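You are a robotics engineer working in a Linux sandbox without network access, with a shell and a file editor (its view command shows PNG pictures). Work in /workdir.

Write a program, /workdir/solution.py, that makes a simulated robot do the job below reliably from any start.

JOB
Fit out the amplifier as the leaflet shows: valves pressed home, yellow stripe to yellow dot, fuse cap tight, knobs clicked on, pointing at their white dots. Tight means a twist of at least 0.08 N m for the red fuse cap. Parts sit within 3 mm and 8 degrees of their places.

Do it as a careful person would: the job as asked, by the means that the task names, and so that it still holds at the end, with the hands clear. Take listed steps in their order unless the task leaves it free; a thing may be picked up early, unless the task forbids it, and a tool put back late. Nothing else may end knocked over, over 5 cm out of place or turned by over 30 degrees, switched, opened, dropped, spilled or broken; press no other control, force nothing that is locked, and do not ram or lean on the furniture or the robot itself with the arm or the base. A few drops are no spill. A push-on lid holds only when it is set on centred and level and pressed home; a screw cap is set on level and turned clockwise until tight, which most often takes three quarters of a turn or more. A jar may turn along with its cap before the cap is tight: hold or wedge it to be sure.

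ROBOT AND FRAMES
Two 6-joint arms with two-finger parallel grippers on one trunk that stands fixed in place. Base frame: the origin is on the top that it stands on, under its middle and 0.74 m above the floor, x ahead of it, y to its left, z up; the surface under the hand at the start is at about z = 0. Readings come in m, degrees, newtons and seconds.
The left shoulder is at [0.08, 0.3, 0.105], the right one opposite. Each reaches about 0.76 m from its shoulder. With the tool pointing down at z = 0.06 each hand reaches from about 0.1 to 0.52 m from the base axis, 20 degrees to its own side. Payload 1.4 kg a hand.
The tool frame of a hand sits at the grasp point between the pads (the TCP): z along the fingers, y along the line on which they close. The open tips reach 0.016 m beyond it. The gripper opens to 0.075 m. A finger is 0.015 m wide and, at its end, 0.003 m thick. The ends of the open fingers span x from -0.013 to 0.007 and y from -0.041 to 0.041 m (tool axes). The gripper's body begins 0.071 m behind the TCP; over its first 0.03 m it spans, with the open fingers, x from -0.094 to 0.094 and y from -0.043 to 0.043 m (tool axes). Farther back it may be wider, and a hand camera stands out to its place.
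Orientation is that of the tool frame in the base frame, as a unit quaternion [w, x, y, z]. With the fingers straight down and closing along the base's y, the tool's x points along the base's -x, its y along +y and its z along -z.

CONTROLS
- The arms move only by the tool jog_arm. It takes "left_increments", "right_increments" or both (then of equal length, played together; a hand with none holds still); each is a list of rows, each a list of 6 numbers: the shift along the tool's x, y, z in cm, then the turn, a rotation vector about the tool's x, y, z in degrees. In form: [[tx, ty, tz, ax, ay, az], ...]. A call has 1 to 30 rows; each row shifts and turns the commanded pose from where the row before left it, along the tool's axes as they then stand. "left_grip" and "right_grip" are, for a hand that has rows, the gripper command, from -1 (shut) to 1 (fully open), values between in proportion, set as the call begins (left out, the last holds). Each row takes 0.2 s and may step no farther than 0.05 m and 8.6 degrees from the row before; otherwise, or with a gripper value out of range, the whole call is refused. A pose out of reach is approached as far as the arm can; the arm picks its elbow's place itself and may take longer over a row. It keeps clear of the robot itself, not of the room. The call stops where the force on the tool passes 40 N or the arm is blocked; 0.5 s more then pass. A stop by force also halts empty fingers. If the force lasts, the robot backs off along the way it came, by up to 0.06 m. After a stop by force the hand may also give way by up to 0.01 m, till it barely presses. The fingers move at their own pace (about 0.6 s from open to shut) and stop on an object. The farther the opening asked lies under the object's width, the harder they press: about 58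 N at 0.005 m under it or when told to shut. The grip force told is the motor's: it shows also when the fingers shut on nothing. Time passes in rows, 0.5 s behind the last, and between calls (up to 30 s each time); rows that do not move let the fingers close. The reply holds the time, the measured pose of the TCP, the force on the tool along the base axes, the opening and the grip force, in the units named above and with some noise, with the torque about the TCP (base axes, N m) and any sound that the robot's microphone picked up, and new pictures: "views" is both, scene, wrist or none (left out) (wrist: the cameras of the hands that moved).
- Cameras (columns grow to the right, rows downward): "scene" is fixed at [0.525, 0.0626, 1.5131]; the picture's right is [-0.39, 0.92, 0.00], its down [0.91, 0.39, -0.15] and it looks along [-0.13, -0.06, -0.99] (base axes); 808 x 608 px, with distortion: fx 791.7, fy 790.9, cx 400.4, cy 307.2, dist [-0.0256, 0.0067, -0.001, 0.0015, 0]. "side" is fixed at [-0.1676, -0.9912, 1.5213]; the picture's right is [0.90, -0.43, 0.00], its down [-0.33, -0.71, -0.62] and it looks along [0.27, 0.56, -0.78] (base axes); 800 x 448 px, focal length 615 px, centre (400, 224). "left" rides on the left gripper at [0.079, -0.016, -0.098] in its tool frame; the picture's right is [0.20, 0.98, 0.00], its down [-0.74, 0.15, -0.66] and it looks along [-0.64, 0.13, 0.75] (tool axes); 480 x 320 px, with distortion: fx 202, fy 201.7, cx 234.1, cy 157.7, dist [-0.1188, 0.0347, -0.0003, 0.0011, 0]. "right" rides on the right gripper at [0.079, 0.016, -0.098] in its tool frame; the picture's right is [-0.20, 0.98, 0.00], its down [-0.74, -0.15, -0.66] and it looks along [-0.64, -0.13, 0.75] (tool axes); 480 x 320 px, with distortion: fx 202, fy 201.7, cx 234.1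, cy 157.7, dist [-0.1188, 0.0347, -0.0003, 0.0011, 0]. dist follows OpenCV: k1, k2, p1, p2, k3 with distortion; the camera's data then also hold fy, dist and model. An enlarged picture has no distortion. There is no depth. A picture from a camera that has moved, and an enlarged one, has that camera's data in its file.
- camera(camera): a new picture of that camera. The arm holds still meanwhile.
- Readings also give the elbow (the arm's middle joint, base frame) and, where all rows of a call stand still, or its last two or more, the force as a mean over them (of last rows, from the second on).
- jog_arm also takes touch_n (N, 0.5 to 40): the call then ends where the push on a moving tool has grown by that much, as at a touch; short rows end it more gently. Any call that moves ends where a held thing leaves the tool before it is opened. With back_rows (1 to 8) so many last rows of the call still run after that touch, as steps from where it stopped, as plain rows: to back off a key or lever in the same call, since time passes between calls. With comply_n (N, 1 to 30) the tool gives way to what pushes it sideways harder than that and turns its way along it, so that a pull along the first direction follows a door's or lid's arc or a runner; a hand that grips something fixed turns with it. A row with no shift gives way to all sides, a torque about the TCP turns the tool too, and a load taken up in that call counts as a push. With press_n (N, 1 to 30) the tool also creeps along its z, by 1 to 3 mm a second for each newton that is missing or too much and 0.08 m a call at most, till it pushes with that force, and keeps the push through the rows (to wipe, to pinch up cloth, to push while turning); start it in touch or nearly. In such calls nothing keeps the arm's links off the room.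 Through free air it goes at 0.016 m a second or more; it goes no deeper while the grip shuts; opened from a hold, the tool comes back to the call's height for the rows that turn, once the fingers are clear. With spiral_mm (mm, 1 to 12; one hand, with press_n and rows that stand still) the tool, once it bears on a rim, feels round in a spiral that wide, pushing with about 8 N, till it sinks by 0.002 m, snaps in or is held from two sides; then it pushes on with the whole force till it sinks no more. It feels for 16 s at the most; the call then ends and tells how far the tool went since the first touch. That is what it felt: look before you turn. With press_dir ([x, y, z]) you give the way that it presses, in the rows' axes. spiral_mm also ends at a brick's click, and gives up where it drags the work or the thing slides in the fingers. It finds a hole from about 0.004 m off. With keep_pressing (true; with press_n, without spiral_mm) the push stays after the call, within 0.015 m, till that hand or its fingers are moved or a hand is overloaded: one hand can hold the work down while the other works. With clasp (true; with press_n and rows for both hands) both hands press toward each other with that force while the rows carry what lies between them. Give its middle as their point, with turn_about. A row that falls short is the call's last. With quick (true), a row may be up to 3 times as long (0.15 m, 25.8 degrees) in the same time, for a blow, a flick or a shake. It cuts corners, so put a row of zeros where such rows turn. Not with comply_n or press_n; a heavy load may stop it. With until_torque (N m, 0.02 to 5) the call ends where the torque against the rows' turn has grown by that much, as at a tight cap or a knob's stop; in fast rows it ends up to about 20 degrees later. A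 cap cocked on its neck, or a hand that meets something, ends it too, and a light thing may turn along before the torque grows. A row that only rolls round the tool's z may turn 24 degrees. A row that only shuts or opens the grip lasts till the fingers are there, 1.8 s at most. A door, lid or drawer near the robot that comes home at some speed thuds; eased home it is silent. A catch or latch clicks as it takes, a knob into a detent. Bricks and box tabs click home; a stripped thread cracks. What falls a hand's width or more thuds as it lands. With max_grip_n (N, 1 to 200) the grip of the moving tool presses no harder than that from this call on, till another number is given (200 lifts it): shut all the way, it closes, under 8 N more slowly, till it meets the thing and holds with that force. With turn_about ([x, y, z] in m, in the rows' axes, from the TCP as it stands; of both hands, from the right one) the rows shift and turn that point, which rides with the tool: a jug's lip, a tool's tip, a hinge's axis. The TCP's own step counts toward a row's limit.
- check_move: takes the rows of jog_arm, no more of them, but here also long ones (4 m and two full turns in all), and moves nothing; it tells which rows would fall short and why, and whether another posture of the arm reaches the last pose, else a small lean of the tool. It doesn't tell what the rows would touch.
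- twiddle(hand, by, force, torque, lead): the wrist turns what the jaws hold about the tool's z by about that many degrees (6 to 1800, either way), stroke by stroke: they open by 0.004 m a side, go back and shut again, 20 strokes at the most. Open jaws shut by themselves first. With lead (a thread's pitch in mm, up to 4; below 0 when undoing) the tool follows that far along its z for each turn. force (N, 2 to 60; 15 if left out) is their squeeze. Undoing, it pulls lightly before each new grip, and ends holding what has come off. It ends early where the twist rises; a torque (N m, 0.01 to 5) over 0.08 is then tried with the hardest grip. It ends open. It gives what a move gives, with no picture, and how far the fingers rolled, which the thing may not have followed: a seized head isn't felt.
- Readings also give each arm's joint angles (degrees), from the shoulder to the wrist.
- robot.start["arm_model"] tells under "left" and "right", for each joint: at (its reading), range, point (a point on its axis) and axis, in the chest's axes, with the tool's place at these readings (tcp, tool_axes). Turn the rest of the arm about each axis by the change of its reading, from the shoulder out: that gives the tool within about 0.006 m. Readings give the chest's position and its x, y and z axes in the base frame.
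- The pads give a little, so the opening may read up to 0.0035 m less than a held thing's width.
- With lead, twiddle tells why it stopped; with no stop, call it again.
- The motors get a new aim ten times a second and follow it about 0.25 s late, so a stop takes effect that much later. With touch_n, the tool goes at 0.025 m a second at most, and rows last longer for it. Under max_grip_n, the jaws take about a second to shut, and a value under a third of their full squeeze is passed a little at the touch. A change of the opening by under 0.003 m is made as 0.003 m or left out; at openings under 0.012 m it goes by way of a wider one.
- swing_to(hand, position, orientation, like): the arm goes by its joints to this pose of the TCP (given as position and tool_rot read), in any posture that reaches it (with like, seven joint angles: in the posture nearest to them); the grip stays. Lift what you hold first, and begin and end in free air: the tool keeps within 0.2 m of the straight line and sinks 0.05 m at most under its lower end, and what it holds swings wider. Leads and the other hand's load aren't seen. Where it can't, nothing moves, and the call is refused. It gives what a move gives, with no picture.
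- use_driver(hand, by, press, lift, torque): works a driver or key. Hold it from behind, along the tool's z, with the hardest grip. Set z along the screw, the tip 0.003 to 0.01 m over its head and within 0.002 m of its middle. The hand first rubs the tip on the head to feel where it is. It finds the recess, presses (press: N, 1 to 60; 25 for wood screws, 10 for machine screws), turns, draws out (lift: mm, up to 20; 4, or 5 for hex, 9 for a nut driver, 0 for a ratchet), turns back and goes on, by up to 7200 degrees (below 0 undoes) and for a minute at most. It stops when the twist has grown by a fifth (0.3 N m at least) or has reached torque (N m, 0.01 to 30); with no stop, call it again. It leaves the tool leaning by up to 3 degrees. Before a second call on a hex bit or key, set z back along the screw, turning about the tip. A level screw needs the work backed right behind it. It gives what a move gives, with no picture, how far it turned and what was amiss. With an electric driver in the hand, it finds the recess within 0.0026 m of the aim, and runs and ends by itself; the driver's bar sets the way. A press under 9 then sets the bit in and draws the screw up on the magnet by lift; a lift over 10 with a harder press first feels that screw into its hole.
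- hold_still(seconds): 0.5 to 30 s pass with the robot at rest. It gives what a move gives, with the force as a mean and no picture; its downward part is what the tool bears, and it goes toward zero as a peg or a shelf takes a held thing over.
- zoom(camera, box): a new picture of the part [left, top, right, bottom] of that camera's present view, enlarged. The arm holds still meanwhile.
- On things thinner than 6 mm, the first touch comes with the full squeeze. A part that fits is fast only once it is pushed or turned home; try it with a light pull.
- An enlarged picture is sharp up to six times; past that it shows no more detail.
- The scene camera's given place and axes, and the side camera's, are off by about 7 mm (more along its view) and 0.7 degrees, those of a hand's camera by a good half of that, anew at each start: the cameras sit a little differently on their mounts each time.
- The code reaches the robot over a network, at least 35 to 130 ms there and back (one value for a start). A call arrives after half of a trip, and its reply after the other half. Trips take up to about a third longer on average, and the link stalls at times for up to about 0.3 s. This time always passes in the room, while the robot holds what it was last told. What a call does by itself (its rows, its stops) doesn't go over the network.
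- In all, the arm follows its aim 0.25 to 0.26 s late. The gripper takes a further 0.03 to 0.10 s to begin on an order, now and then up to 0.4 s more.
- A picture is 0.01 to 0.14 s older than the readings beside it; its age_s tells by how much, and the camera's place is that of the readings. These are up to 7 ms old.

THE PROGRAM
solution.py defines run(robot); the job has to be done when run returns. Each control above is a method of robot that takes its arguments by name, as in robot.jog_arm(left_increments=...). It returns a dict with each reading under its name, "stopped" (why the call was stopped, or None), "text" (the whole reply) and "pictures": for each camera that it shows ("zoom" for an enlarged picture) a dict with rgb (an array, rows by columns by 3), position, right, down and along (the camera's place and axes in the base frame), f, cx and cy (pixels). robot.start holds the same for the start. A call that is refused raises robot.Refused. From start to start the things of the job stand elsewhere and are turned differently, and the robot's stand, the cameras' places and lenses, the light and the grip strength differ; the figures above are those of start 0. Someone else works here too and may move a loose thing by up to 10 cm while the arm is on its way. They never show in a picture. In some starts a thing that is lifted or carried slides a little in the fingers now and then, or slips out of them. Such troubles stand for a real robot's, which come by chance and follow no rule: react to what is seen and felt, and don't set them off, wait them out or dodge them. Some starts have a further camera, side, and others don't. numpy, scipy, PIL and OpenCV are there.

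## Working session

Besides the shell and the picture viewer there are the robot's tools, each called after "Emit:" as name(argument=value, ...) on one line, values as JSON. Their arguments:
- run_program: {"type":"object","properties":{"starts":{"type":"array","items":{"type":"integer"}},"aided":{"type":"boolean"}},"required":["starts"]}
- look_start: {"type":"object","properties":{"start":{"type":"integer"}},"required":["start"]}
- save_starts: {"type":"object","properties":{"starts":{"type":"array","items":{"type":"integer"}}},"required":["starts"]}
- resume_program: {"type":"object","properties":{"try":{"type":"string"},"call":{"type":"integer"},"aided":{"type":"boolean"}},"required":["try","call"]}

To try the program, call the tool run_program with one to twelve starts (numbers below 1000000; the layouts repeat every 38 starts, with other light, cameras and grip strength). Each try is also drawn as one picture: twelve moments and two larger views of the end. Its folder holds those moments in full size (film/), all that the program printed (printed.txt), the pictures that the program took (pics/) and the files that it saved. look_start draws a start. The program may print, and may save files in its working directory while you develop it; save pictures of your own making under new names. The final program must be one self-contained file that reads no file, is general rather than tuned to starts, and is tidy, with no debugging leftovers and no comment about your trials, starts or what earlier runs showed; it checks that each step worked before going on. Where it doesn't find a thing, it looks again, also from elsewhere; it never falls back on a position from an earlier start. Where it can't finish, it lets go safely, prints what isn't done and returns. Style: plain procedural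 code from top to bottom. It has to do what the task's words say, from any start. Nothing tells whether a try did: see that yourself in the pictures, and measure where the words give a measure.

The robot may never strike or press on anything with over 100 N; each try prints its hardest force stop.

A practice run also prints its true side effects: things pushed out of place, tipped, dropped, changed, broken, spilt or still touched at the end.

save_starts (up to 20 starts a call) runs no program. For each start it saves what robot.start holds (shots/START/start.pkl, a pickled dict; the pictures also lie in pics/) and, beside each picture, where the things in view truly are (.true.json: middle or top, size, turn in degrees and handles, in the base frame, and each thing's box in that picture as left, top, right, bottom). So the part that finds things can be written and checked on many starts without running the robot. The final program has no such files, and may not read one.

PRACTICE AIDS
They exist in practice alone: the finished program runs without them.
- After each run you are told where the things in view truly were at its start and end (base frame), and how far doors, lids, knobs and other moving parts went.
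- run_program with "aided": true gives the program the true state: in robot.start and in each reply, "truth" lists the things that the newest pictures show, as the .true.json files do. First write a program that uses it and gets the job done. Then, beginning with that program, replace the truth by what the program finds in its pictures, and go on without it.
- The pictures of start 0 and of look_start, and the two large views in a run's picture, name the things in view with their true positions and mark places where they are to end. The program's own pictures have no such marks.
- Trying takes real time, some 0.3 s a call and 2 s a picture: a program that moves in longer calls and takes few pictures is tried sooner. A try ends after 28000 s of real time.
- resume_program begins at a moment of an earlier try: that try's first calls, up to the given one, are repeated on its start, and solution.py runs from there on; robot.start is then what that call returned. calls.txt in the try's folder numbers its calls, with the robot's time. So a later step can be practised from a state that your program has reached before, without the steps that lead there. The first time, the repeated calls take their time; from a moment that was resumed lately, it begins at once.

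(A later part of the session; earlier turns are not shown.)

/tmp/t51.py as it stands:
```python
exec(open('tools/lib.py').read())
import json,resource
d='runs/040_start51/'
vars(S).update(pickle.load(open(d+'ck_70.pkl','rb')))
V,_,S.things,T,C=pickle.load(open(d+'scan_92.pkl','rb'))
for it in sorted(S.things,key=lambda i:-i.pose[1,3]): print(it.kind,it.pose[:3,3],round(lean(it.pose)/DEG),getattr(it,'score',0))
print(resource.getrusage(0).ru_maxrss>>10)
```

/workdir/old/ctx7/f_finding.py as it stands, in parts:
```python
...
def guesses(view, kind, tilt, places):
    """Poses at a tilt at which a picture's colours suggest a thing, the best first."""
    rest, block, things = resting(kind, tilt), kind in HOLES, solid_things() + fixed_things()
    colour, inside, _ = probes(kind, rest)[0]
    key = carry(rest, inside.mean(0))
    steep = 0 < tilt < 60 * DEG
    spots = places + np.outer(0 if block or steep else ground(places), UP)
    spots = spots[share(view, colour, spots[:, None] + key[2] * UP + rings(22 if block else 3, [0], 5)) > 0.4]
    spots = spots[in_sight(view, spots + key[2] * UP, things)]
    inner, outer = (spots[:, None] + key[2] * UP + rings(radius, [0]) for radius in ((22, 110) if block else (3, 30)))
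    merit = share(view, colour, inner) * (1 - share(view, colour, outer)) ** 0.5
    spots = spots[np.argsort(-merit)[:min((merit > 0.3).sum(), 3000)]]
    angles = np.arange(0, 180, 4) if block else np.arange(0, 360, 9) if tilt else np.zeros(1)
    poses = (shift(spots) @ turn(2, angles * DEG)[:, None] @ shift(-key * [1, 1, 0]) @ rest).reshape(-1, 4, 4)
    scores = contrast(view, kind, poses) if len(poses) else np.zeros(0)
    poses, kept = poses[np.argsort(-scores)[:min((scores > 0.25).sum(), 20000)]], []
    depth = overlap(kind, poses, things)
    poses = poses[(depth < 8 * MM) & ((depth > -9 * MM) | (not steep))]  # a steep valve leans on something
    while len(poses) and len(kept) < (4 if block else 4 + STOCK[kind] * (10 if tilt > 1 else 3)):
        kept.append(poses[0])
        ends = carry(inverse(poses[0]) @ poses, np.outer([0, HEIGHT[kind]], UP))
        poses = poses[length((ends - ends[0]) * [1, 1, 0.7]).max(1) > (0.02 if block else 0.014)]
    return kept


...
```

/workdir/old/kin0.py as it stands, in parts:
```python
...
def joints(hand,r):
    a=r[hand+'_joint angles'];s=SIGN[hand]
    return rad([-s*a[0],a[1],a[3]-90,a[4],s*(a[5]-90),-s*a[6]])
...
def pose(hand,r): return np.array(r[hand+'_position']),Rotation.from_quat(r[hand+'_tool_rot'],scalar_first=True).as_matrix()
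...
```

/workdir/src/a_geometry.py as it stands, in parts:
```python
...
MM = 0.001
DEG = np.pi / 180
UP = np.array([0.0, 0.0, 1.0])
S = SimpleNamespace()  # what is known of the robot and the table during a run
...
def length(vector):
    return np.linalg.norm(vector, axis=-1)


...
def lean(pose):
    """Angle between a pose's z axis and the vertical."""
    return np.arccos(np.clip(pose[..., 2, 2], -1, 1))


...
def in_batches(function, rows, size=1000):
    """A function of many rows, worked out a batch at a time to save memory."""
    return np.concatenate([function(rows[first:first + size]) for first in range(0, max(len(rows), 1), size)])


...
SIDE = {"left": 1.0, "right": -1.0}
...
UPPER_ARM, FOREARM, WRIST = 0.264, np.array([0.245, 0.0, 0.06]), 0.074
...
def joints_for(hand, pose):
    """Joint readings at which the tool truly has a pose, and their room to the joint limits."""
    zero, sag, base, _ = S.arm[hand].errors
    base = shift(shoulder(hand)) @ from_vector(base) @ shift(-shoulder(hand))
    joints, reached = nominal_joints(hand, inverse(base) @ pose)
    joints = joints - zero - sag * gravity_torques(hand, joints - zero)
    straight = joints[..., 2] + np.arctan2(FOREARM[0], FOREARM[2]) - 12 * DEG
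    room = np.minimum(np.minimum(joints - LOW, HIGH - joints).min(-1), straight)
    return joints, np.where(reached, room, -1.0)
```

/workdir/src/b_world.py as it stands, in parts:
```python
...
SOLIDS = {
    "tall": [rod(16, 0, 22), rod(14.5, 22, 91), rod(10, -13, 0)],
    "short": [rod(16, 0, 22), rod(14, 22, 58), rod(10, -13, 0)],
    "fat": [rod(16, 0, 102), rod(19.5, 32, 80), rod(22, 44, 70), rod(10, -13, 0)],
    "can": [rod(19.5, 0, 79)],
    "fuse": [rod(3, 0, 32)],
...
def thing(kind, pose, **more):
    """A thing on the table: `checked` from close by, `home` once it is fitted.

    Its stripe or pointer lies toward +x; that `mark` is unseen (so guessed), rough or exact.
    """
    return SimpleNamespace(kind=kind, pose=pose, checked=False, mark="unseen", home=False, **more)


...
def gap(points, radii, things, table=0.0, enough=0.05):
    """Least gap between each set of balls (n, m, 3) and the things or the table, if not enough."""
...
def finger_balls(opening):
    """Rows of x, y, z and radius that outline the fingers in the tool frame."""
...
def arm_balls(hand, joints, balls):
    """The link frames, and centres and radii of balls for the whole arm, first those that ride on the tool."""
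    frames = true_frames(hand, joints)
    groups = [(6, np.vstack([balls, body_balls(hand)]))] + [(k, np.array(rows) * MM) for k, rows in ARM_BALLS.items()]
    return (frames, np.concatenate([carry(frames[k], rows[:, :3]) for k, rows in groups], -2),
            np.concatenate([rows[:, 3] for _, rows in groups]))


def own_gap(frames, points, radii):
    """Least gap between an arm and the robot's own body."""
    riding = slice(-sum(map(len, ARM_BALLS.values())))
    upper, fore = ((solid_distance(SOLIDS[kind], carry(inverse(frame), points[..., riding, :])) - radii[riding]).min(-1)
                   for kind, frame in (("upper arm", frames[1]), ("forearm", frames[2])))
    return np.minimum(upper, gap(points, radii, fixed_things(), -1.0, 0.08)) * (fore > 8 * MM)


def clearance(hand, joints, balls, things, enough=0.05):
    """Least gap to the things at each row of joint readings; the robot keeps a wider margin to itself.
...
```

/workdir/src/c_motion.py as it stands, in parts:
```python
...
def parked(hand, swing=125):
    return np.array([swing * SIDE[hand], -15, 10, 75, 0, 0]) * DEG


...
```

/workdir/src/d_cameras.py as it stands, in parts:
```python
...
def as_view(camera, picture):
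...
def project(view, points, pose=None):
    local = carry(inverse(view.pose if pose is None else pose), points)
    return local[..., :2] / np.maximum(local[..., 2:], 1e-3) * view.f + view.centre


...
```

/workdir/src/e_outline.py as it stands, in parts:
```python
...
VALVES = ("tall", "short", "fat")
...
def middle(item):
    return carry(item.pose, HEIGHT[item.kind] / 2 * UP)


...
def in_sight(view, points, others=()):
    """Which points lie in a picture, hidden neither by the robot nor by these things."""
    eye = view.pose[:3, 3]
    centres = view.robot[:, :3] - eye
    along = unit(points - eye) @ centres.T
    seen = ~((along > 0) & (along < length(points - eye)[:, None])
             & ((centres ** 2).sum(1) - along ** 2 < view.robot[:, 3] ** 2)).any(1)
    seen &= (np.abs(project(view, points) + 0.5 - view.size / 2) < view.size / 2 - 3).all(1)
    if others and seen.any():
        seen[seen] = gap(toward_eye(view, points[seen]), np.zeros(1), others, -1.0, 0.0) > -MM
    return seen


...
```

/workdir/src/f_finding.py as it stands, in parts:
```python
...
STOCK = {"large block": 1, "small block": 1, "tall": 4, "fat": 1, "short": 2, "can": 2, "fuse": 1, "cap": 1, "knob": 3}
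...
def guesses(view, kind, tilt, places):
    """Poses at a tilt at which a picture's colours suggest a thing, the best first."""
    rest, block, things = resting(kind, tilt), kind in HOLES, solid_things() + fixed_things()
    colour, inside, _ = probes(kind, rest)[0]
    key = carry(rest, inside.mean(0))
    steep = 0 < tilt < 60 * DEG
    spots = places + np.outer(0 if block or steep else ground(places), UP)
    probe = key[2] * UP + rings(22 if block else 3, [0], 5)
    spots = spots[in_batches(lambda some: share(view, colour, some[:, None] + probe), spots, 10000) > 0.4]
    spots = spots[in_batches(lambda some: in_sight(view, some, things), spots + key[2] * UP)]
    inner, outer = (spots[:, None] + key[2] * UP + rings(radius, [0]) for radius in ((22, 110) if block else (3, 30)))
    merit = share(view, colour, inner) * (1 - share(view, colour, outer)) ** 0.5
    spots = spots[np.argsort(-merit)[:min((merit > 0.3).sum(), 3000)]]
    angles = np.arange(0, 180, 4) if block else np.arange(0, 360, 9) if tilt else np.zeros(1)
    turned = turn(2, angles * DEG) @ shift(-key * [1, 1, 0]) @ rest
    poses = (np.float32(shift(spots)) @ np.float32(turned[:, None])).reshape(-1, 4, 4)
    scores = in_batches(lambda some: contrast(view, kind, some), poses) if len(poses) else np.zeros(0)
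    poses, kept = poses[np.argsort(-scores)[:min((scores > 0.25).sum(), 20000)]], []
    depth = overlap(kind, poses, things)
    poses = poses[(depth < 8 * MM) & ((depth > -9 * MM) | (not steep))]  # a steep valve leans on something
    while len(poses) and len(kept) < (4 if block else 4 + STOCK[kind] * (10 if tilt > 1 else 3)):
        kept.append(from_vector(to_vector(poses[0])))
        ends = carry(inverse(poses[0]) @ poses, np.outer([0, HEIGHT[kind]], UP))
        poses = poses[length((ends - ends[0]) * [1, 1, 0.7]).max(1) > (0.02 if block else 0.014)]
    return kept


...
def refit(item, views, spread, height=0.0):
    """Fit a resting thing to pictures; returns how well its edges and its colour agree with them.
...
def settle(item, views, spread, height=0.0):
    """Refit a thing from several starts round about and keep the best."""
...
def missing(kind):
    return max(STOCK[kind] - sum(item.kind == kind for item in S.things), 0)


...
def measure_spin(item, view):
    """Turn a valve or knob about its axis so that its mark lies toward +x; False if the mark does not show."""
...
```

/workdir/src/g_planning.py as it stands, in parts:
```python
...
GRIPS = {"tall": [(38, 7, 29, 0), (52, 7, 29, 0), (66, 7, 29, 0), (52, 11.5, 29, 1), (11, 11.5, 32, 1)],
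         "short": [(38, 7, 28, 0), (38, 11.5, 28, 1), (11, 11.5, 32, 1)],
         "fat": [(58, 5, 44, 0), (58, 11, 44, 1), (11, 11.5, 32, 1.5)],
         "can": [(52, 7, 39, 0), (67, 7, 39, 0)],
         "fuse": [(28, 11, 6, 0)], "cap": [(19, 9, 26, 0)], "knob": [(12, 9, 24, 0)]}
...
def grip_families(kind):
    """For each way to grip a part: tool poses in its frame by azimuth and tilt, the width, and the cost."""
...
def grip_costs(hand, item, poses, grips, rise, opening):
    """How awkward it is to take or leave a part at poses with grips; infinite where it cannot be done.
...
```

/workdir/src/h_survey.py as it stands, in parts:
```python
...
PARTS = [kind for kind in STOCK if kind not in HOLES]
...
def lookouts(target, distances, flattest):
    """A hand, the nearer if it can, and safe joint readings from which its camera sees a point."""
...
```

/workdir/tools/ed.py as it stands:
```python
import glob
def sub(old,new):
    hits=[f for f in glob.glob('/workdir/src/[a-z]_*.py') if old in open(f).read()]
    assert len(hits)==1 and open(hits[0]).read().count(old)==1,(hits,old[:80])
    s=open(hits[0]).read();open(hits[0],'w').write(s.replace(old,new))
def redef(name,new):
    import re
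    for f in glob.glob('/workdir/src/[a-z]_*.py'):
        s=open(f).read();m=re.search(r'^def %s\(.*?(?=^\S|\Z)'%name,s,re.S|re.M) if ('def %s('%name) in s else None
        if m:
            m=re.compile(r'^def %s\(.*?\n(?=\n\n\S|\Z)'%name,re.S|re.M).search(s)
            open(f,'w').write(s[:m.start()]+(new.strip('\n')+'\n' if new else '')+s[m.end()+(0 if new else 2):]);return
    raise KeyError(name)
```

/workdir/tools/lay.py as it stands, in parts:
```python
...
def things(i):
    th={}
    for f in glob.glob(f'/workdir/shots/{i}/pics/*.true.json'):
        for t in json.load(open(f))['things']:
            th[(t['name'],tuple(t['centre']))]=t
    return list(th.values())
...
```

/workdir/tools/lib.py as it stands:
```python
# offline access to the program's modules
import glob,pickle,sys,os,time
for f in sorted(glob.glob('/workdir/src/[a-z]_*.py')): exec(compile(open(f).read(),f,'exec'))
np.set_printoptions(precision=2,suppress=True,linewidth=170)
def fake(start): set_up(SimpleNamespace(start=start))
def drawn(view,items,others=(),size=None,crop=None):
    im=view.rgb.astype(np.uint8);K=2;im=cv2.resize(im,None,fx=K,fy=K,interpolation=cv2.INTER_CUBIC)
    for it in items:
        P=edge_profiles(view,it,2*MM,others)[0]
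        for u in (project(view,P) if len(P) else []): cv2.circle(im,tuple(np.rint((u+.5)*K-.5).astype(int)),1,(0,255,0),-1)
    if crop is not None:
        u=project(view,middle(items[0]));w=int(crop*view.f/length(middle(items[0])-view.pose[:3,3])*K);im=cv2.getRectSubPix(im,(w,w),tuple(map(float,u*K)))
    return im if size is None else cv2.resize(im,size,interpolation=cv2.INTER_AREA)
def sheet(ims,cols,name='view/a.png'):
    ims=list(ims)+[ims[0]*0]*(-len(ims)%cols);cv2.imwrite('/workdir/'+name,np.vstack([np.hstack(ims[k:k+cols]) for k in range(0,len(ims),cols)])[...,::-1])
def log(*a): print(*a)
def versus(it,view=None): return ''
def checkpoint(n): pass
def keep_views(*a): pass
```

```bash
cd /workdir; export OMP_NUM_THREADS=1 OPENBLAS_NUM_THREADS=1; cat >> /tmp/t51.py <<'E'
P=json.load(open(d+'pics/150_zoom.json'));P['rgb']=cv2.imread(d+'pics/150_zoom.png')[...,::-1]
for h in SIDE: S.arm[h].joints=parked(h)
v=as_view('right',P);S.arm['right'].joints=S.arm['right'].aim=v.joints
it=[i for i in S.things if i.kind=='knob' and abs(i.pose[1,3]+.59)<.01][0]
print(v.f,v.pose[:3,3],project(v,middle(it)))
t=thing('knob',it.pose,stands_for=it);print(refit(t,[v],2*MM,0.));print(resource.getrusage(0).ru_maxrss>>10)
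print(settle(t,[v],2.5*MM,0));print(measure_spin(t,v),t.profile);print(resource.getrusage(0).ru_maxrss>>10)
sheet([drawn(v,[t])],1)
for it in S.things:
  if it.kind in PARTS:
    t0=time.time();h,c=lookouts(middle(it), (0.2, 0.32), (65 if it.kind in VALVES else 45) * DEG);print(it.kind,h,len(c),resource.getrusage(0).ru_maxrss>>10,round(time.time()-t0,1))
E
sed -i 's/^import json,resource/import json,resource\ndef park(*a): pass/' /tmp/t51.py; python3 /tmp/t51.py | tail -22; diff <(tail -3 runs/036_start51/calls.txt) <(tail -3 runs/040_start51/calls.txt); tail -3 runs/036_start51/log.txt; cat runs/040_start51/printed.txt | head
```

```text
fuse [ 0.44 -0.64  0.  ] 0 0.7005375749437164
can [ 0.35 -0.68  0.  ] 0 0.5806725181063854
130
1056.3 [ 0.08 -0.4   0.22] [242.53 169.06]
0.6221170047816055
150
0.6195562382475623
True (np.float32(1.18), np.float64(0.49), 53)
455
can right 143 455 0.0
knob right 276 455 0.0
can right 298 455 0.0
knob right 256 455 0.0
tall left 233 455 0.0
fuse right 237 455 0.0
knob left 22 455 0.3
tall left 169 455 0.0
short right 264 455 0.0
fat right 207 455 0.0
tall left 244 455 0.0
cap right 284 455 0.0
tall right 212 455 0.0
1,3c1,3
< 123 209.0 s zoom
< 124 211.1 s jog_arm
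< 125 211.3 s zoom
---
> 122 203.4 s zoom
> 123 205.6 s jog_arm
> 124 205.7 s zoom
[115] inspect fat 2 [(0.55)] 0.56 exact ((0.93), (0.37), 7) | err [-3.5  0.5  0. ] lean 97/98
[119] inspect knob 1 [(0.58)] 0.58 exact ((1.04), (0.45), -53) | err [-0.2  0.  -0. ] lean 0/0 spin 1
[123] inspect can 1 [(0.62)] 0.62 unseen 0 | err [ 3.6 -2.5 -0.5] lean 0/0
```

```bash
cd /workdir; export OMP_NUM_THREADS=1 OPENBLAS_NUM_THREADS=1; cat > /tmp/e.py <<'E'
exec(open('tools/ed.py').read())
sub('''    """Which points lie in a picture, hidden neither by the robot nor by these things."""
''','''    """Which points lie in a picture, hidden neither by the robot nor by these things."""
    if len(points) > 2000:
        return in_batches(lambda some: in_sight(view, some, others), points, 2000)
''')
sub('''    spots = spots[in_batches(lambda some: in_sight(view, some, things), spots + key[2] * UP)]
''','''    spots = spots[in_sight(view, spots + key[2] * UP, things)]
''')
sub('''    straight = joints[..., 2] + np.arctan2(FOREARM[0], FOREARM[2]) - 12 * DEG
''','''    straight = joints[..., 2] + np.arctan2(FOREARM[0], FOREARM[2]) - 12 * DEG
''')
E
python3 /tmp/e.py; python3 /tmp/t51.py | tail -15 | head -3; for i in 40 42 43 47 48 60 67 68 69 73; do echo "== $i"; tools/brief.sh 040_start$i | tr '\n' ' ' | cut -c1-900; echo; done; cat tools/t_plan.py | head -30
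```

```text
True (np.float32(1.18), np.float64(0.49), 53)
159
can right 143 159 0.0
== 40
 scan:s- i:ta3.67r i:ta2.67r i:ta1.73e i:ta1.68e i:sh2.62e i:fa4.44u i:kn1.66e i:kn1.70e i:kn1.67e i:sh2.63e i:fu1.65u i:ca1.79u i:ca1.65u i:ca1.62u    165 END t 291.90 cpu 40.14 rss 601 {'jog_arm': 75, 128, 'zoom': 88, 66, 'swing_to': 2, 1} 

== 42
 scan:s- i:ta3.63u i:ta2.63e i:ta1.59e i:fa2.50e i:ta1.65e i:sh2.62e i:kn1.73e i:kn1.68e i:ca1.67u i:fu1.63u i:sh2.59u i:ca1.77u i:kn1.66e i:ca1.52u i:ta2.30u    144 END t 266.40 cpu 40.43 rss 567 {'jog_arm': 68, 112, 'zoom': 72, 54, 'swing_to': 4, 2} 

== 43
 scan:s- i:ta2.67r i:ta2.70e i:fa1.57e i:ta1.69e i:sh1.71e i:ta2.63e i:ca1.65u i:kn1.60e i:kn1.66e i:kn1.57e i:ca1.74u i:sh2.60e i:fu1.64u i:ca1.61u    170 END t 213.10 cpu 36.76 rss 789 {'jog_arm': 57, 89, 'zoom': 112, 85, 'swing_to': 1, 0} 

== 47
 scan:s- i:ta2.60e i:ta2.63e i:ta2.57u i:sh2.60e i:fa4.57u i:ta2.57u i:ca1.62u i:kn1.56e i:kn1.63e i:ca1.77u i:ca1.52u i:sh1.70e i:kn1.64e i:fu1.61u    166 END t 307.10 cpu 47.40 rss 558 {'jog_arm': 78, 130, 'zoom': 81, 64, 'swing_to': 7, 4} 

== 48
 scan:s- i:ta2.59e i:ta3.61u i:ta2.68e i:sh3.66u i:ta2.56u i:fa3.56e i:kn1.59e i:kn1.54e i:kn1.55e i:sh1.70e i:ca1.77u i:ca1.66u i:fu1.62u i:ca1.64u    157 END t 275.50 cpu 41.63 rss 591 {'jog_arm': 70, 119, 'zoom': 83, 62, 'swing_to': 4, 2} 

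== 60
 scan:s- i:ta2.63u i:ta2.61u i:ta2.59e i:ta2.26u i:sh2.58e i:fa2.63e i:kn1.65e i:kn1.63e i:kn1.68e i:sh1.72e i:ca1.79u i:fu1.62u i:ca1.58u i:ca1.64u scan:s- i:ta3.64u    208 END t 361.80 cpu 77.19 rss 625 {'jog_arm': 87, 142, 'zoom': 119, 100, 'swing_to': 2, 1} 

== 67
 scan:s-la i:ta4.63e i:ta2.35r i:ta2.26u i:sh2.28u i:fa2.61e i:kn1.74e i:kn1.63e i:sh2.65u i:ta2.32u i:kn1.69e i:ca1.67u i:ca1.76u i:fu1.64u i:ca1.59u scan:s- i:ta1.70e i:ta1.71e i:sh1.67e i:ta1.72e    180 END t 344.50 cpu 80.32 rss 536 {'jog_arm': 80, 134, 'zoom': 91, 77, 'swing_to': 9, 4} 

== 68
 scan:s- i:ta2.66e i:ta1.59e i:fa2.64u i:sh2.62e i:ta2.57u i:ta2.57e i:ca1.62u i:kn1.64e i:ca1.63u i:kn1.57e i:sh2.59e i:kn1.59e i:fu1.58u i:ca1.72u    143 END t 260.50 cpu 49.33 rss 503 {'jog_arm': 67, 108, 'zoom': 74, 58, 'swing_to': 2, 1} 

== 69
 scan:s-ca i:ta2.36e i:ta3.65e i:ta1.66e i:sh1.70e i:ta1.69e i:fa2.54e i:kn1.65e i:kn1.71e i:sh1.68e i:kn1.68e i:ca1.72u i:fu1.62u i:ca1.58u scan:s- i:ca1.74u    146 END t 257.00 cpu 51.98 rss 606 {'jog_arm': 65, 109, 'zoom': 79, 64, 'swing_to': 2, 1} 

== 73
 scan:s-sh i:ta2.60e i:ta2.62e i:ta2.65e i:ta1.68e i:fa2.62e i:ca1.68u i:sh2.63e i:kn1.66e i:fu1.62u i:kn1.69e i:ca1.76u i:ca2.48u i:kn1.66e scan:s- i:sh2.59u    213 END t 309.40 cpu 46.65 rss 695 {'jog_arm': 79, 131, 'zoom': 120, 91, 'swing_to': 14, 7} 

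exec(open('/workdir/tools/lib.py').read());exec(open('/workdir/tools/surv.py').read())
for i in map(int,sys.argv[1:]):
    T,z=survey_data(i);S.things=pickle.load(open(f'data/things{i}.pkl','rb'));S.chassis=S.things[0];S.shunned=[];t0=time.time();s=''
    S.things=[it for it in S.things if it.kind not in NAME or it.kind in HOLES or min(length(centre(it)-t['centre']) for t in T)<.02]
    for it in S.things:it.home=False;it.spun=getattr(it,'spun',False) or lean(it.pose)<.1
    for kind,seat in seats():
        seat=S.chassis.pose@seat;s+=' '+kind[:2]
        C=sorted([it for it in S.things if it.kind==kind and not it.home],key=lambda it:lean(it.pose))
        if not C:s+='?';continue
        it=C[0]
        for leg in range(5):
            r=plan(it,seat)
            if r is None:s+='!!(at%s)'%(np.round(it.pose[:2,3],2));it.pose=seat;it.home=True;break
            S.arm[r.hand].hold=inverse(r.grip);p,done=choose_place(r,True)
            s+='%s%.0f/%d'%(r.hand[0].upper(),r.cost,np.arccos(-r.grip[2,2])/DEG+.5)+('t' if r.opening-r.width<.01 else '')+('_' if lean(p)>1 else '');it.pose=p
            if done:it.home=True;break
            if not it.spun and lean(p)<.1:it.spun=True;it.pose=p@turn(2,S.random.uniform(0,7))
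    print(i,'%.0fs'%(time.time()-t0),s.replace('np.int64',''))
```

```bash
cd /workdir; export OMP_NUM_THREADS=1 OPENBLAS_NUM_THREADS=1; cat > tools/t_grasp.py <<'E'
# which lying valves can be taken, in the surveyed states
exec(open('/workdir/tools/lib.py').read())
import re
def surveyed(run):
    cks=sorted(int(re.findall(r'\d+',f)[-1]) for f in glob.glob(f'runs/{run}/ck_*.pkl'))
    vars(S).update(pickle.load(open(f'runs/{run}/ck_{cks[1]}.pkl','rb')));S.shunned=[]
def taking(item):
    return np.array([[np.hstack([grip_costs(hand, item, item.pose, grips, 0.022, width + 2 * play) + cost / 2 for grips, width, cost in grip_families(item.kind)]) + (play < 5 * MM) for hand in SIDE] for play in (7*MM,3.5*MM)])
if __name__=='__main__':
  for run in sys.argv[1:]:
    surveyed(run);s=''
    for it in S.things:
        if it.kind in PARTS:
            c=taking(it)
            if c.min()>2 or 10<lean(it.pose)/DEG<80: s+=' | %s@%s L%.0f c%.1f n%d'%(it.kind,np.round(middle(it)*100).astype(int),lean(it.pose)/DEG,c.min(),np.isfinite(c).sum())
    print(run,s,[k for k in STOCK if missing(k)])
E
python3 tools/t_grasp.py $(ls runs | grep -E '^(040|036)_' | grep -v 040_start51 | grep -v 036_start51); ls runs | cut -c1-3 | uniq -c | tail -18 | tr '\n' ' '
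```

```text
036_start50  | tall@[21 29  2] L91 c2.4 n20 []
036_start52  | knob@[ 13 -25   1] L0 c5.2 n21 []
036_start53  []
036_start54  | knob@[ 9 -5  1] L0 c3.6 n3 []
036_start55  []
036_start56  | short@[29 27  2] L94 cinf n0 []
036_start57  []
036_start58  | cap@[ 16 -28   1] L0 c7.3 n2 | knob@[ 11 -14   1] L0 c4.5 n113 []
036_start59  | knob@[11  0  1] L0 c4.3 n22 []
036_start60  | knob@[ 11 -19   1] L0 cinf n0 | tall@[72 22  1] L85 cinf n0 []
036_start61  []
040_start40  []
040_start42  | short@[23 32  1] L96 c3.1 n10 []
040_start43  | short@[ 41 -12   2] L98 cinf n0 | knob@[ 9 -4  1] L0 c4.8 n9 []
040_start47  | short@[20 33  1] L95 c3.1 n13 | tall@[37 22  5] L29 c0.0 n457 []
040_start48  | knob@[12 -4  1] L0 c2.4 n48 | short@[13 31  1] L96 cinf n0 []
040_start60  | knob@[ 10 -19   1] L0 cinf n0 | tall@[35 17  6] L21 c0.0 n583 []
040_start67  | knob@[ 8 -4  1] L0 c5.0 n13 | short@[ 34 -14   1] L97 cinf n0 []
040_start68  | tall@[34 28  5] L29 c0.0 n331 []
040_start69  | fat@[58 24  2] L84 cinf n0 []
040_start73  | short@[ 40 -34   1] L93 cinf n0 | short@[23 -4  4] L31 c0.1 n75 []
      1 023      12 024       2 025       1 026       2 027       2 028       2 029       2 030       2 031       2 032       2 033       1 034      12 035      12 036       1 037       1 038       1 039      11 040 
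```

```bash
cd /workdir; export OMP_NUM_THREADS=1 OPENBLAS_NUM_THREADS=1; cat > /tmp/v.py <<'E'
__name__='x'
exec(open('tools/t_grasp.py').read())
ims=[]
for run,kind,xy in [('036_start56','short',(29,27)),('040_start60','knob',(10,-19)),('040_start43','short',(41,-12)),('040_start48','short',(13,31)),('040_start67','short',(34,-14)),('040_start69','fat',(58,24)),('040_start73','short',(40,-34)),('040_start42','short',(23,32))]:
    surveyed(run);it=min([i for i in S.things if i.kind==kind],key=lambda i:length(middle(i)[:2]*100-xy))
    best=None
    for f in glob.glob(f'runs/{run}/v/*.pkl'):
        w,k,p,o,t=pickle.load(open(f,'rb'))
        if k==kind and length(p[:3,3]-it.pose[:3,3])<.02: best=w
    if os.path.exists(f'runs/{run}/pics'):
        sc=glob.glob(f'runs/{run}/scan_*.pkl')
    im=drawn(best,[it],size=(390,260))
    if sc:
        V=pickle.load(open(sc[0],'rb'))[0];v=max(V[1:],key=lambda v:-np.abs(project(v,middle(it))/v.size-.5).max())
        a=drawn(v,[it],size=(390,390),crop=.26)
    else: a=np.zeros((390,390,3),np.uint8)
    cv2.putText(im,run[4:],(5,20),0,.7,(255,255,0),2);ims.append(np.vstack([a,im]))
sheet(ims,4)
E
python3 /tmp/v.py
```

```text
(no output)
```

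View /workdir/view/a.png

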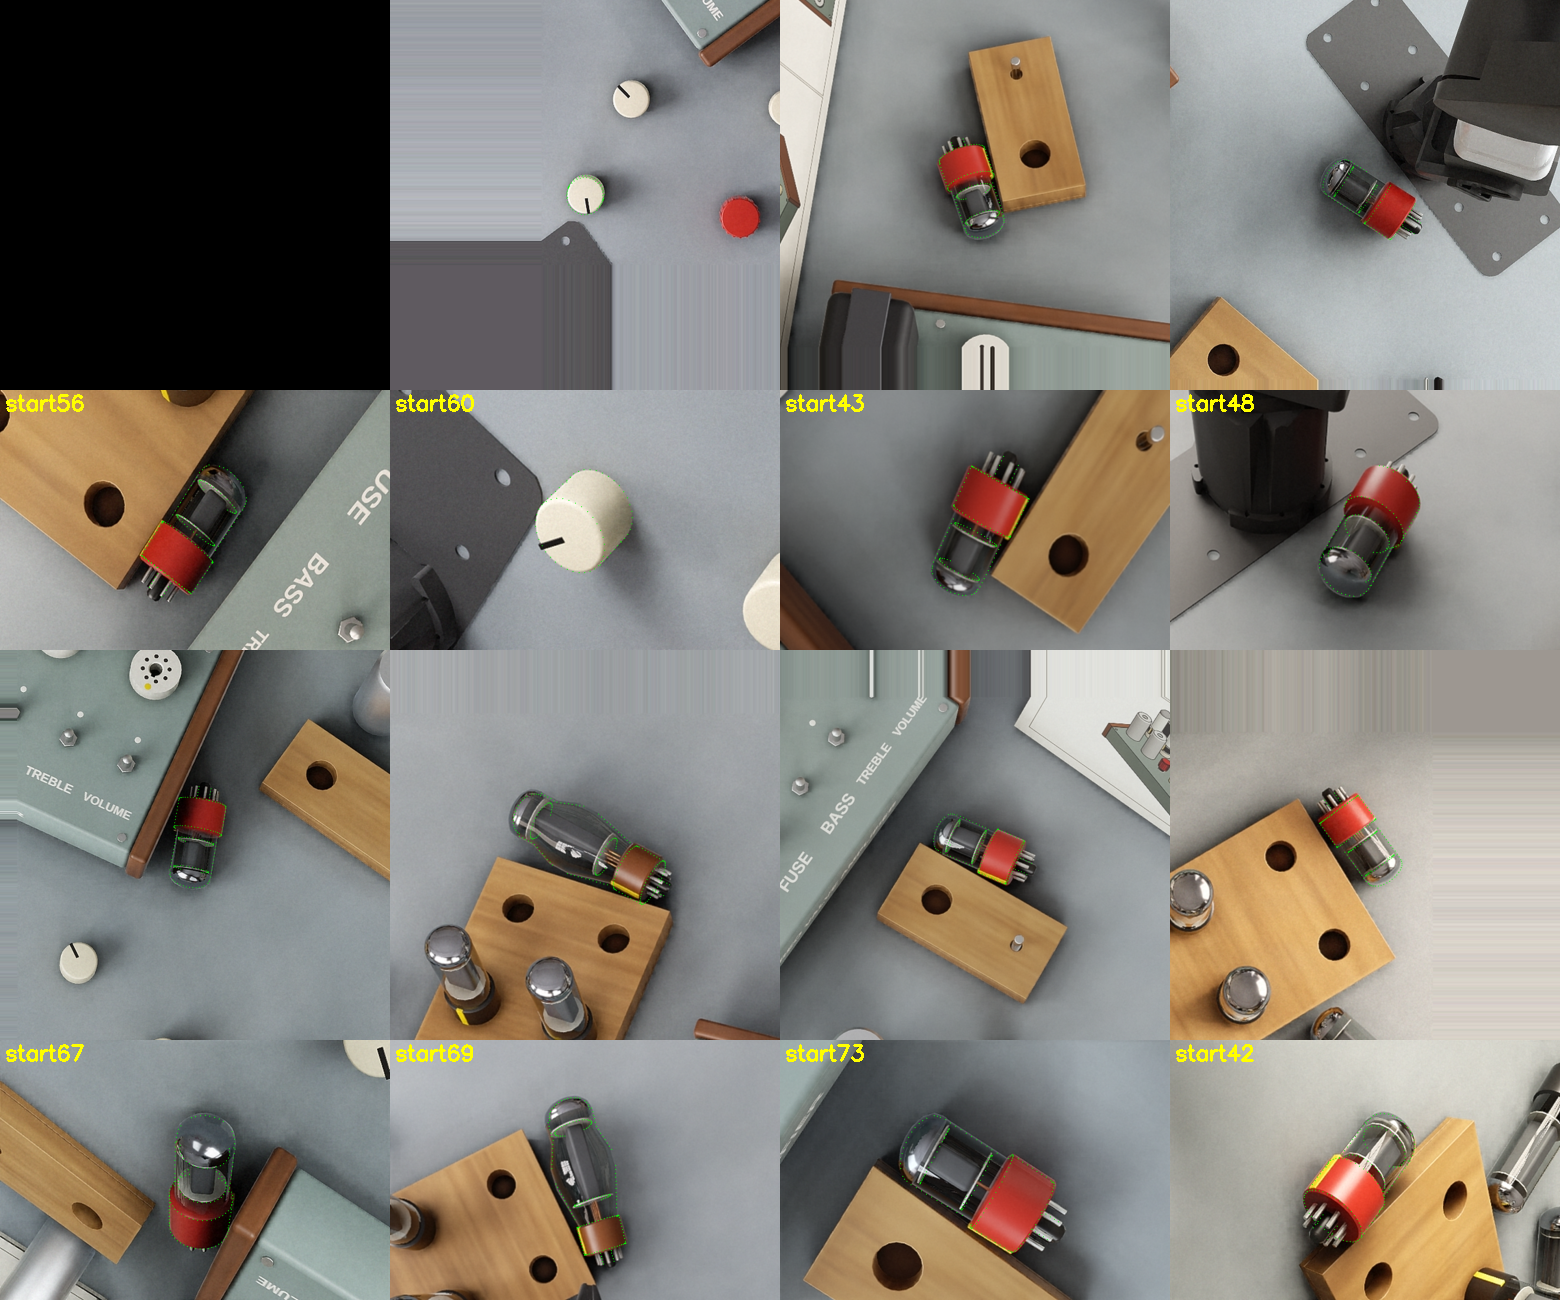

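```bash
cd /workdir; export OMP_NUM_THREADS=1 OPENBLAS_NUM_THREADS=1; head -30 tools/selfcol.py; grep -rh "out of reach\|itself\|keeps clear" runs/03[0-9]*/log.txt | cut -c1-220 | sort | uniq -c | sort -rn | head -12; cat > /tmp/v.py <<'E'
__name__='x'
exec(open('tools/t_grasp.py').read())
CASES=[('036_start56','short',(29,27)),('040_start60','knob',(10,-19)),('040_start43','short',(41,-12)),('040_start48','short',(13,31)),('040_start67','short',(34,-14)),('040_start69','fat',(58,24)),('040_start73','short',(40,-34)),('040_start42','short',(23,32)),('036_start58','cap',(16,-28)),('036_start54','knob',(9,-5)),('036_start52','knob',(13,-25))]
def go(tag):
  s=tag
  for run,kind,xy in CASES:
    surveyed(run);it=min([i for i in S.things if i.kind==kind],key=lambda i:length(middle(i)[:2]*100-xy))
    if tag[-1]=='!': S.things=[i for i in S.things if i.kind not in VALVES or i is it]
    c=taking(it);s+=' | %s %.1f/%d'%(run[-2:],c.min(),np.isfinite(c).sum())
  print(s)
go('now');go('alone!')
SOLIDS['pedestal']=SOLIDS['pedestal'][:1];go('noplate!')
GRIPS['short']+=[(38,14.5,28,2),(11,14.5,32,2),(46,11.5,28,2)];GRIPS['fat']+=[(58,14.5,44,2),(86,11.5,31,2)];go('shallow!')
E
python3 /tmp/v.py
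```

```text
import pickle,re,collections
exec(open('/workdir/tools/lib.py').read())
D=pickle.load(open('runs/034_start41/probe.pkl','rb'))
c=collections.Counter(re.sub(r'[-\d.]+','#',r)[:200] for _,_,r in D)
for k,n in c.most_common(8): print(n,k)
S.arm={h:SimpleNamespace(errors=np.zeros((4,6))) for h in SIDE}
hand='left';balls=np.vstack([finger_balls(.043),body_balls(hand)])
def parts(j):
    fr=link_frames(hand,j);at=carry(fr[6],balls[:,:3]);o=[]
    for kind,f in (("upper arm",fr[1]),("forearm",fr[2]),('pedestal',shift(shoulder(hand))),('mast',np.eye(4))):
        d=solid_distance(SOLIDS[kind],carry(inverse(f),at))-balls[:,3];o.append((d.min()*1000,(balls[d.argmin(),:3]*1000).round().astype(int)))
    return o
B=[];F=[]
for s,j,r in D:
    a,b=link_frames(hand,s)[6],link_frames(hand,j)[6]
    if 'every row' in r: F.append(j)
    elif "robot's body" in r:
        m,d=map(float,re.search(r'short by ([\d.]+) m and ([\d.]+) deg',r).groups())
        v=to_vector(inverse(a)@b);f=1-m/length(v[:3])
        p=a@from_vector(v*f);jj=nominal_joints(hand,p)[0];B.append(jj)
        if len(sys.argv)>1:
            o=parts(jj);k=np.argmin([x[0] for x in o[::2]+o[3:]]);print((jj/DEG).round(),'%.2f %.2f'%(f,1-d*DEG/length(v[3:])),[round(x[0]) for x in o],(o[::2]+o[3:])[k][1])
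B=np.array(B);F=np.array(F)
P=np.array([[x[0] for x in parts(j)] for j in F]);print(np.percentile(P,[0,1,5,20],axis=0))
B=B[(np.abs(B[:,3])<100*DEG)&(B[:,0]>-60*DEG)];F=F[F[:,0]>-60*DEG]
print(len(B),len(F))
def segd(P,a,b):
    t=np.clip(((P-a[:,None])*(b-a)[:,None]).sum(-1)/((b-a)**2).sum(-1)[:,None],0,1);return length(P-a[:,None]-t[...,None]*(b-a)[:,None])
# free set: whole paths
FF=[]
now | 56 inf/0 | 60 inf/0 | 43 inf/0 | 48 inf/0 | 67 inf/0 | 69 inf/0 | 73 inf/0 | 42 3.1/10 | 58 7.3/2 | 54 3.6/3 | 52 5.2/21
alone! | 56 inf/0 | 60 inf/0 | 43 inf/0 | 48 inf/0 | 67 inf/0 | 69 inf/0 | 73 inf/0 | 42 3.1/10 | 58 7.3/2 | 54 3.6/3 | 52 5.2/21
noplate! | 56 inf/0 | 60 2.6/14 | 43 inf/0 | 48 inf/0 | 67 inf/0 | 69 inf/0 | 73 inf/0 | 42 3.1/10 | 58 7.3/2 | 54 3.6/3 | 52 2.7/21
shallow! | 56 inf/0 | 60 2.6/14 | 43 inf/0 | 48 inf/0 | 67 2.8/6 | 69 inf/0 | 73 inf/0 | 42 3.1/34 | 58 7.3/2 | 54 3.6/3 | 52 2.7/21
```

```bash
cd /workdir; export OMP_NUM_THREADS=1 OPENBLAS_NUM_THREADS=1; cat > /tmp/v2.py <<'E'
exec(open('/tmp/v.py').read().split("def go")[0])
SOLIDS['pedestal']=SOLIDS['pedestal'][:1]
GRIPS['short']+=[(38,14.5,28,2),(11,14.5,32,2),(46,11.5,28,2)];GRIPS['fat']+=[(58,14.5,44,2),(86,11.5,31,2)]
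for run,kind,xy in CASES[:7]:
    surveyed(run);it=min([i for i in S.things if i.kind==kind],key=lambda i:length(middle(i)[:2]*100-xy));R=[]
    for hand in SIDE:
      things=[o for o in S.things if o is not it]
      for g,(grips,w,c) in zip(GRIPS[kind],grip_families(kind)):
        T=(it.pose@grips).reshape(-1,4,4);j,room=joints_for(hand,T);ok=(room>2*DEG)&(T[:,2,2]<.2)
        if not ok.any():continue
        b=finger_balls(w+7*MM);cl=clearance(hand,j[ok],b,things);k=cl.argmax();fr,p,r=arm_balls(hand,j[ok][k:k+1],b)
        d={o.kind[:7]:round(gap(p,r,[o],-1)[0]*1000,1) for o in things};d={a:float(v) for a,v in d.items() if v<6}
        R.append((round(cl[k]*1000,1),hand,g,'lean',round(180-lean(T[ok][k])/DEG),'room',round(room[ok][k]/DEG),'tab',round((p[...,2]-r).min()*1000,1),'own',round(own_gap(fr,p,r)[0]*1000),d))
    print(run,kind,middle(it)*1000)
    for r in sorted(R,key=lambda r:-r[0])[:3]:print('   ',*r)
E
python3 /tmp/v2.py | sed 's/np.float64//g'
```

```text
036_start56 short [289.2  268.7   15.08]
    -4.9 left (38, 14.5, 28, 2) lean 41 room 20 tab 7.2 own 44 {'chassis': -4.8, 'large b': -4.9}
    -5.6 left (38, 11.5, 28, 1) lean 54 room 6 tab -3.6 own 20 {'chassis': -2.7, 'large b': -5.6}
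    -5.7 left (11, 14.5, 32, 2) lean 27 room 29 tab 8.3 own 11 {'chassis': 3.3, 'large b': -5.7}
040_start60 knob [ 104.57 -187.55    9.  ]
    2.6 right (12, 9, 24, 0) lean 0 room 27 tab 3.0 own 20 {}
    2.1 left (12, 9, 24, 0) lean 10 room 8 tab 2.3 own 18 {}
040_start43 short [ 410.9  -123.03   15.57]
    1.4 right (11, 14.5, 32, 2) lean 17 room 2 tab 8.4 own 72 {'small b': 1.4}
    0.1 right (46, 11.5, 28, 2) lean 40 room 3 tab 0.1 own 72 {'small b': 0.1}
    -0.3 left (11, 14.5, 32, 2) lean 34 room 19 tab 6.8 own 75 {'chassis': 0.3, 'small b': -0.3}
040_start48 short [127.01 307.13  12.48]
    -7.2 left (38, 14.5, 28, 2) lean 57 room 7 tab -7.2 own 3 {'chassis': 0.1, 'large b': 5.6}
    -7.2 left (46, 11.5, 28, 2) lean 40 room 17 tab -7.2 own 3 {}
    -9.3 left (38, 11.5, 28, 1) lean 58 room 11 tab -8.9 own 1 {'large b': 5.0}
040_start67 short [ 342.65 -144.55   13.38]
    3.3 right (38, 14.5, 28, 2) lean 32 room 37 tab 3.3 own 72 {'chassis': 4.7}
    0.7 right (38, 11.5, 28, 1) lean 32 room 37 tab 0.7 own 72 {'chassis': 3.8}
    0.2 right (46, 11.5, 28, 2) lean 22 room 47 tab 0.2 own 73 {'chassis': 2.5}
040_start69 fat [580.83 241.91  19.56]
    -1.8 left (58, 14.5, 44, 2) lean 22 room 27 tab 11.3 own 71 {'large b': -1.8}
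    -2.0 left (58, 11, 44, 1) lean 19 room 6 tab 8.4 own 79 {'large b': -2.0}
    -2.4 left (58, 5, 44, 0) lean 51 room 8 tab 3.3 own 77 {'large b': -2.4}
040_start73 short [ 396.92 -337.76   13.98]
    -2.0 right (11, 14.5, 32, 2) lean 13 room 8 tab 6.4 own 69 {'chassis': -1.7, 'small b': -2.0}
    -3.1 right (11, 11.5, 32, 1) lean 27 room 4 tab 5.5 own 69 {'small b': -3.1}
    -3.1 right (38, 14.5, 28, 2) lean 18 room 2 tab 4.8 own 70 {'chassis': 5.0, 'small b': -3.1}
```

```bash
cd /workdir; export OMP_NUM_THREADS=1 OPENBLAS_NUM_THREADS=1; python3 tools/selfcol.py v 2>&1 | sed 's/np.float64//g' | head -60 | cut -c1-150; sed -n 30,60p tools/selfcol.py; cat dev/x4.py | head -34
```

```text
787 every row is in reach
47 left hand would fall short: row # (row #: joint # at its end (# is at the shoulder); short by # m and # degrees; another posture of the arm reaches
35 left hand would fall short: row # (row #: the arm would meet the robot's body; short by # m and # degrees; no clear posture reaches the last pose f
12 left hand would fall short: row # (row #: the arm would meet the robot's body; short by # m and # degrees; another posture of the arm reaches the l
7 left hand would fall short: row # (row #: the arm would meet the robot's body; short by # m and # degrees; no clear posture reaches the last pose fr
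6 left hand would fall short: row # (row #: joint # at its end (# is at the shoulder); short by # m and # degrees; no clear posture reaches the last p
5 left hand would fall short: row # (row #: the arm can't take that pose from this posture; short by # m and # degrees; another posture of the arm rea
3 left hand would fall short: row # (row #: the arm would meet the other arm; short by # m and # degrees; no clear posture reaches the last pose from 
[ 55. -45.  61.  34. -23.  -6.] 0.73 0.72 [-6, 61, 22, 271] [  87  -18 -108]
[ 77. -10.  58.  64.  43.  20.] 0.82 0.82 [-3, 38, 30, 274] [  87  -18 -108]
[ 64. -43.  56.  38. -46.  20.] 0.80 0.80 [-3, 58, 21, 298] [  87  -18 -108]
[-116.  -14.    1. -155.    0.  171.] 0.55 0.55 [21, -33, 218, 124] [  87  -18 -108]
[ 70. -24.  58.  28. -23.  29.] 0.83 0.83 [29, 65, 42, 336] [  87  -18 -108]
[ 51. -47.  53.  42. -29.  25.] 0.46 0.45 [5, 55, 22, 304] [  87  -18 -108]
[ 66. -46.  67.  27. -16.  36.] 0.85 0.85 [23, 65, 41, 324] [  87  -18 -108]
[ 82. -44.  64.  29.  37. -22.] 0.80 0.81 [30, 63, 41, 330] [  87  -18 -108]
[ 58. -43.  50.  49. -30.  27.] 0.52 0.51 [5, 50, 11, 298] [  87  -18 -108]
[ 67. -44.  63.  46. -49.  72.] 0.88 0.88 [40, 52, 38, 341] [  87  -18 -108]
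[ 85. -32.  41.  83.  -4.  46.] 0.97 0.97 [7, 24, 29, 265] [  5 -23  16]
[ 59. -48.  65.  57.  20.  77.] 0.90 0.89 [9, 44, 40, 320] [-32 -32 -72]
[ 50. -32.  63.  46. -23.  49.] 0.95 0.96 [1, 53, 25, 308] [  87  -18 -108]
[-120.  -15.    4. -168.  -12.  -85.] 0.59 0.59 [23, -49, 278, 135] [-64 -32 -44]
[ 50. -51.  67.  53. -44.  81.] 0.90 0.91 [18, 47, 32, 289] [ -6 -32 -72]
[ 58. -38.  70.  37.  31.  50.] 0.88 0.87 [37, 58, 46, 307] [ -6 -32 -72]
[87. -8. 55. 64. 38. 94.] 0.91 0.92 [30, 39, 50, 328] [-82 -32 -72]
[ 48. -56.  64.  54. -51.  64.] 0.97 0.97 [16, 46, 27, 290] [  87  -18 -108]
[ 62. -40.  68.  43.  45.  98.] 0.96 0.96 [39, 54, 51, 341] [-57 -32 -72]
[68. -3. 41. 82.  6. 90.] 0.81 0.80 [43, 25, 50, 345] [-20 -24  -2]
[ 72. -40.  64.  50. -17.  71.] 0.96 0.94 [30, 50, 24, 332] [  4 -24  -2]
[ 77. -27.  63.  72.  51.  55.] 0.95 0.95 [2, 32, 33, 296] [-82 -32 -72]
[ 61. -56.  74.  39.  17. -69.] 0.96 0.96 [22, 58, 25, 316] [ -44    0 -135]
[ 60. -30.  58.  60.  38. -75.] 0.90 0.89 [22, 42, 34, 333] [ -6  32 -72]
[ 42.  -4.  49.  71.  40. -65.] 0.92 0.92 [29, 33, 27, 281] [  5 -23  11]
[ 79. -17.  46.  73.   6. -78.] 0.84 0.85 [40, 32, 36, 345] [ 5 23 16]
[ 37. -32.  51.  79. -24. -82.] 0.98 0.98 [14, 27, 31, 253] [-64  32 -44]
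[  83.   -1.   41.   80.    6. -107.] 0.83 0.84 [51, 26, 28, 349] [ 5 23 16]
[ 74.  -3.  50.  65.  49. -58.] 0.95 0.95 [22, 38, 35, 318] [  87  -18 -108]
[  79.  -34.   62.   50.  -13. -110.] 0.80 0.81 [33, 50, 46, 341] [-82  32 -72]
[ 89. -13.  64.  52. -49. -88.] 0.96 0.97 [33, 48, 30, 335] [-83  32 -53]
[ 44.   4.  39.  86.  19. -81.] 0.86 0.87 [21, 21, 32, 313] [ 5 23 16]
[ 69. -24.  55.  58.  27. -64.] 0.87 0.88 [37, 43, 27, 336] [ 5 23 16]
[  8. -29.  47.  54.  36.   0.] 0.60 0.61 [4, 46, 6, 276] [  87  -18 -108]
[ -9. -36.  62.  31.  38.   4.] 0.75 0.75 [-10, 63, 18, 263] [  87  -18 -108]
[ 21. -25.  71.   5.  53.  26.] 0.95 0.95 [17, 72, 43, 325] [  87  -18 -108]
[ 33.  -1.  60.  76. -50. -10.] 0.97 0.97 [4, 29, 25, 182] [ -6  32 -72]
[  3. -25.  46.  59.   4.  21.] 0.61 0.61 [3, 43, 13, 285] [  87  -18 -108]
[ 18. -43.  62.  30.  -1.  -3.] 0.71 0.73 [-1, 63, 26, 252] [  87  -18 -108]
[-70. -33.  56.  44.  19.  22.] 0.80 0.80 [-5, 54, 14, 92] [  87  -18 -108]
[-73. -10.  64.  60.  46.  43.] 0.94 0.94 [16, 42, 23, 115] [-32 -32 -72]
[-77.  21.  18.  -5. -19. -46.] 0.97 0.96 [260, 73, 292, 30] [  87  -18 -108]
[-74. -40.  53.  41. -39.  22.] 0.78 0.79 [4, 56, 22, 21] [  87  -18 -108]
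[-82. -41.  65.  33. -29.  41.] 0.85 0.85 [23, 61, 38, 17] [-83  32 -53]
[-78. -47.  66.  27.  16. -22.] 0.81 0.81 [26, 65, 45, 71] [  87  -18 -108]
[-78. -34.  62.  51.  22.  87.] 0.78 0.80 [41, 49, 50, 82] [-32 -32 -72]
[-73. -32.  61.  60.  29.  66.] 0.85 0.85 [19, 42, 50, 123] [-32 -32 -72]
[-91. -16.  39.  58. -29.  54.] 0.80 0.79 [67, 44, 85, -25] [-82  32 -72]
[-41. -20.  49.  79.  -6.  79.] 0.97 0.98 [7, 27, 28, 153] [  2 -26 -18]
[-40.  22.  42.  78.  -2.  39.] 0.97 0.97 [22, 28, 9, 143] [  5 -23  16]
[-92. -44.  46.  40. -38.  95.] 0.86 0.86 [152, 57, 155, -21] [ 4 24  5]
[-87. -23.  59.  56.  27.  98.] 0.78 0.77 [33, 45, 47, 74] [-82 -32 -72]
FF=[]
for s,j,r in D:
    if s[0]<-60*DEG: continue
    a,b=link_frames(hand,s)[6],link_frames(hand,j)[6];v=to_vector(inverse(a)@b)
    if 'every row' in r: FF+=[j]
F=np.array(FF)
pts=lattice(np.arange(-100,101,10),np.arange(-50,51,25),np.arange(-200,21,10))
def feats(J):
    fr=link_frames(hand,J);P=carry(fr[6],pts*MM);o=[];names=[]
    for nm,f,cs in (('u',fr[1],lattice(np.arange(-30,41,10),[0],np.arange(-40,200,20))),('p',fr[0],lattice(np.arange(-30,41,10),[0],np.arange(-110,20,20)))):
        C=carry(f,cs*MM)
        for k in range(len(cs)): o.append(length(P-C[:,k:k+1]).astype(np.float32)/MM);names.append((nm,cs[k]))
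    return np.stack(o,1),names
fb,names=feats(B);ff,_=feats(F);m=np.sort(ff,0)[1]
left=np.ones(len(B),bool)
for _ in range(8):
    hit=(fb<m+1.5)[left].sum(0)*(m<130)-m/1000;i,k=np.unravel_index(hit.argmax(),hit.shape);print(round(hit.max()),names[i],pts[k],round(m[i,k]));left&=~(fb[:,i,k]<m[i,k]+1.5)
    if not left.any(): break
def lagof(hand):
    arm = S.arm[hand]; c = link_frames(hand, arm.aim)[6]; m = link_frames(hand, arm.joints)[6]
    v = to_vector(inverse(m) @ c); return 'lag %.0fmm %.1fdeg' % (length(v[:3]) * 1000, length(v[3:]) / DEG), (arm.aim - arm.joints) / DEG
def press_home(hand, goal):
    arm = S.arm[hand]
    goal = shift(offset(hand, goal) * [1, 1, 0]) @ goal; h = offset(hand, goal)[2]
    for a in [0, 2, 4, 6, 8, 10, 12, 14, 6, 0, -2, -4, -6, -8, -10, -12, -14, -16, -18, -8, 0]:
        send(hand, [aim_for(hand, lifted(goal, h) @ turn(2, a * DEG), 3)] * 2, 0.3)
        log('twist', a, round(heading(inverse(goal) @ held_pose(hand)) / DEG, 1), S.reply[hand + '_torque'], offset(hand, goal) * 1000)
        if a in (14, -18, 0):
            arm.held.pose = held_pose(hand); log('   ', versus(arm.held, look(hand)) if look(hand) and S.robot.jog_arm(**{hand + '_increments': [[0] * 6]}, views='wrist') else '')
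    if TILTED:
        for f in (10, 14, 17, 20, 23, 26):
            try:
                send(hand, [aim_for(hand, lifted(goal, h), f)] * 2, 0.12)
                log('plain', f, S.reply[hand + '_force'], offset(hand, goal) * 1000, *lagof(hand), S.clicked)
            except Setback as e: log('stop', f); break
        relax(hand)
        down = (link_frames(hand, arm.aim)[6][:3, :3].T @ -UP).tolist()
        for f in (10, 17, 23, 27, 30):
            try:
                down = (link_frames(hand, arm.aim)[6][:3, :3].T @ -UP).tolist()
                send(hand, [aim_for(hand, lifted(goal, h), f)] * 2, 0.25, press_n=f, press_dir=down)
                log('pressn', f, S.reply[hand + '_force'], offset(hand, goal) * 1000, *lagof(hand), S.clicked, S.reply['text'][:300])
                if S.clicked: break
            except Setback as e: log('stop', f, S.reply['text'][:400]); break
    raise RuntimeError('done')
def run(robot):

    restore(robot, CK); S.truth = robot.start.get('truth') or S.truth
    S.clicked = False
    guarded(work)
```

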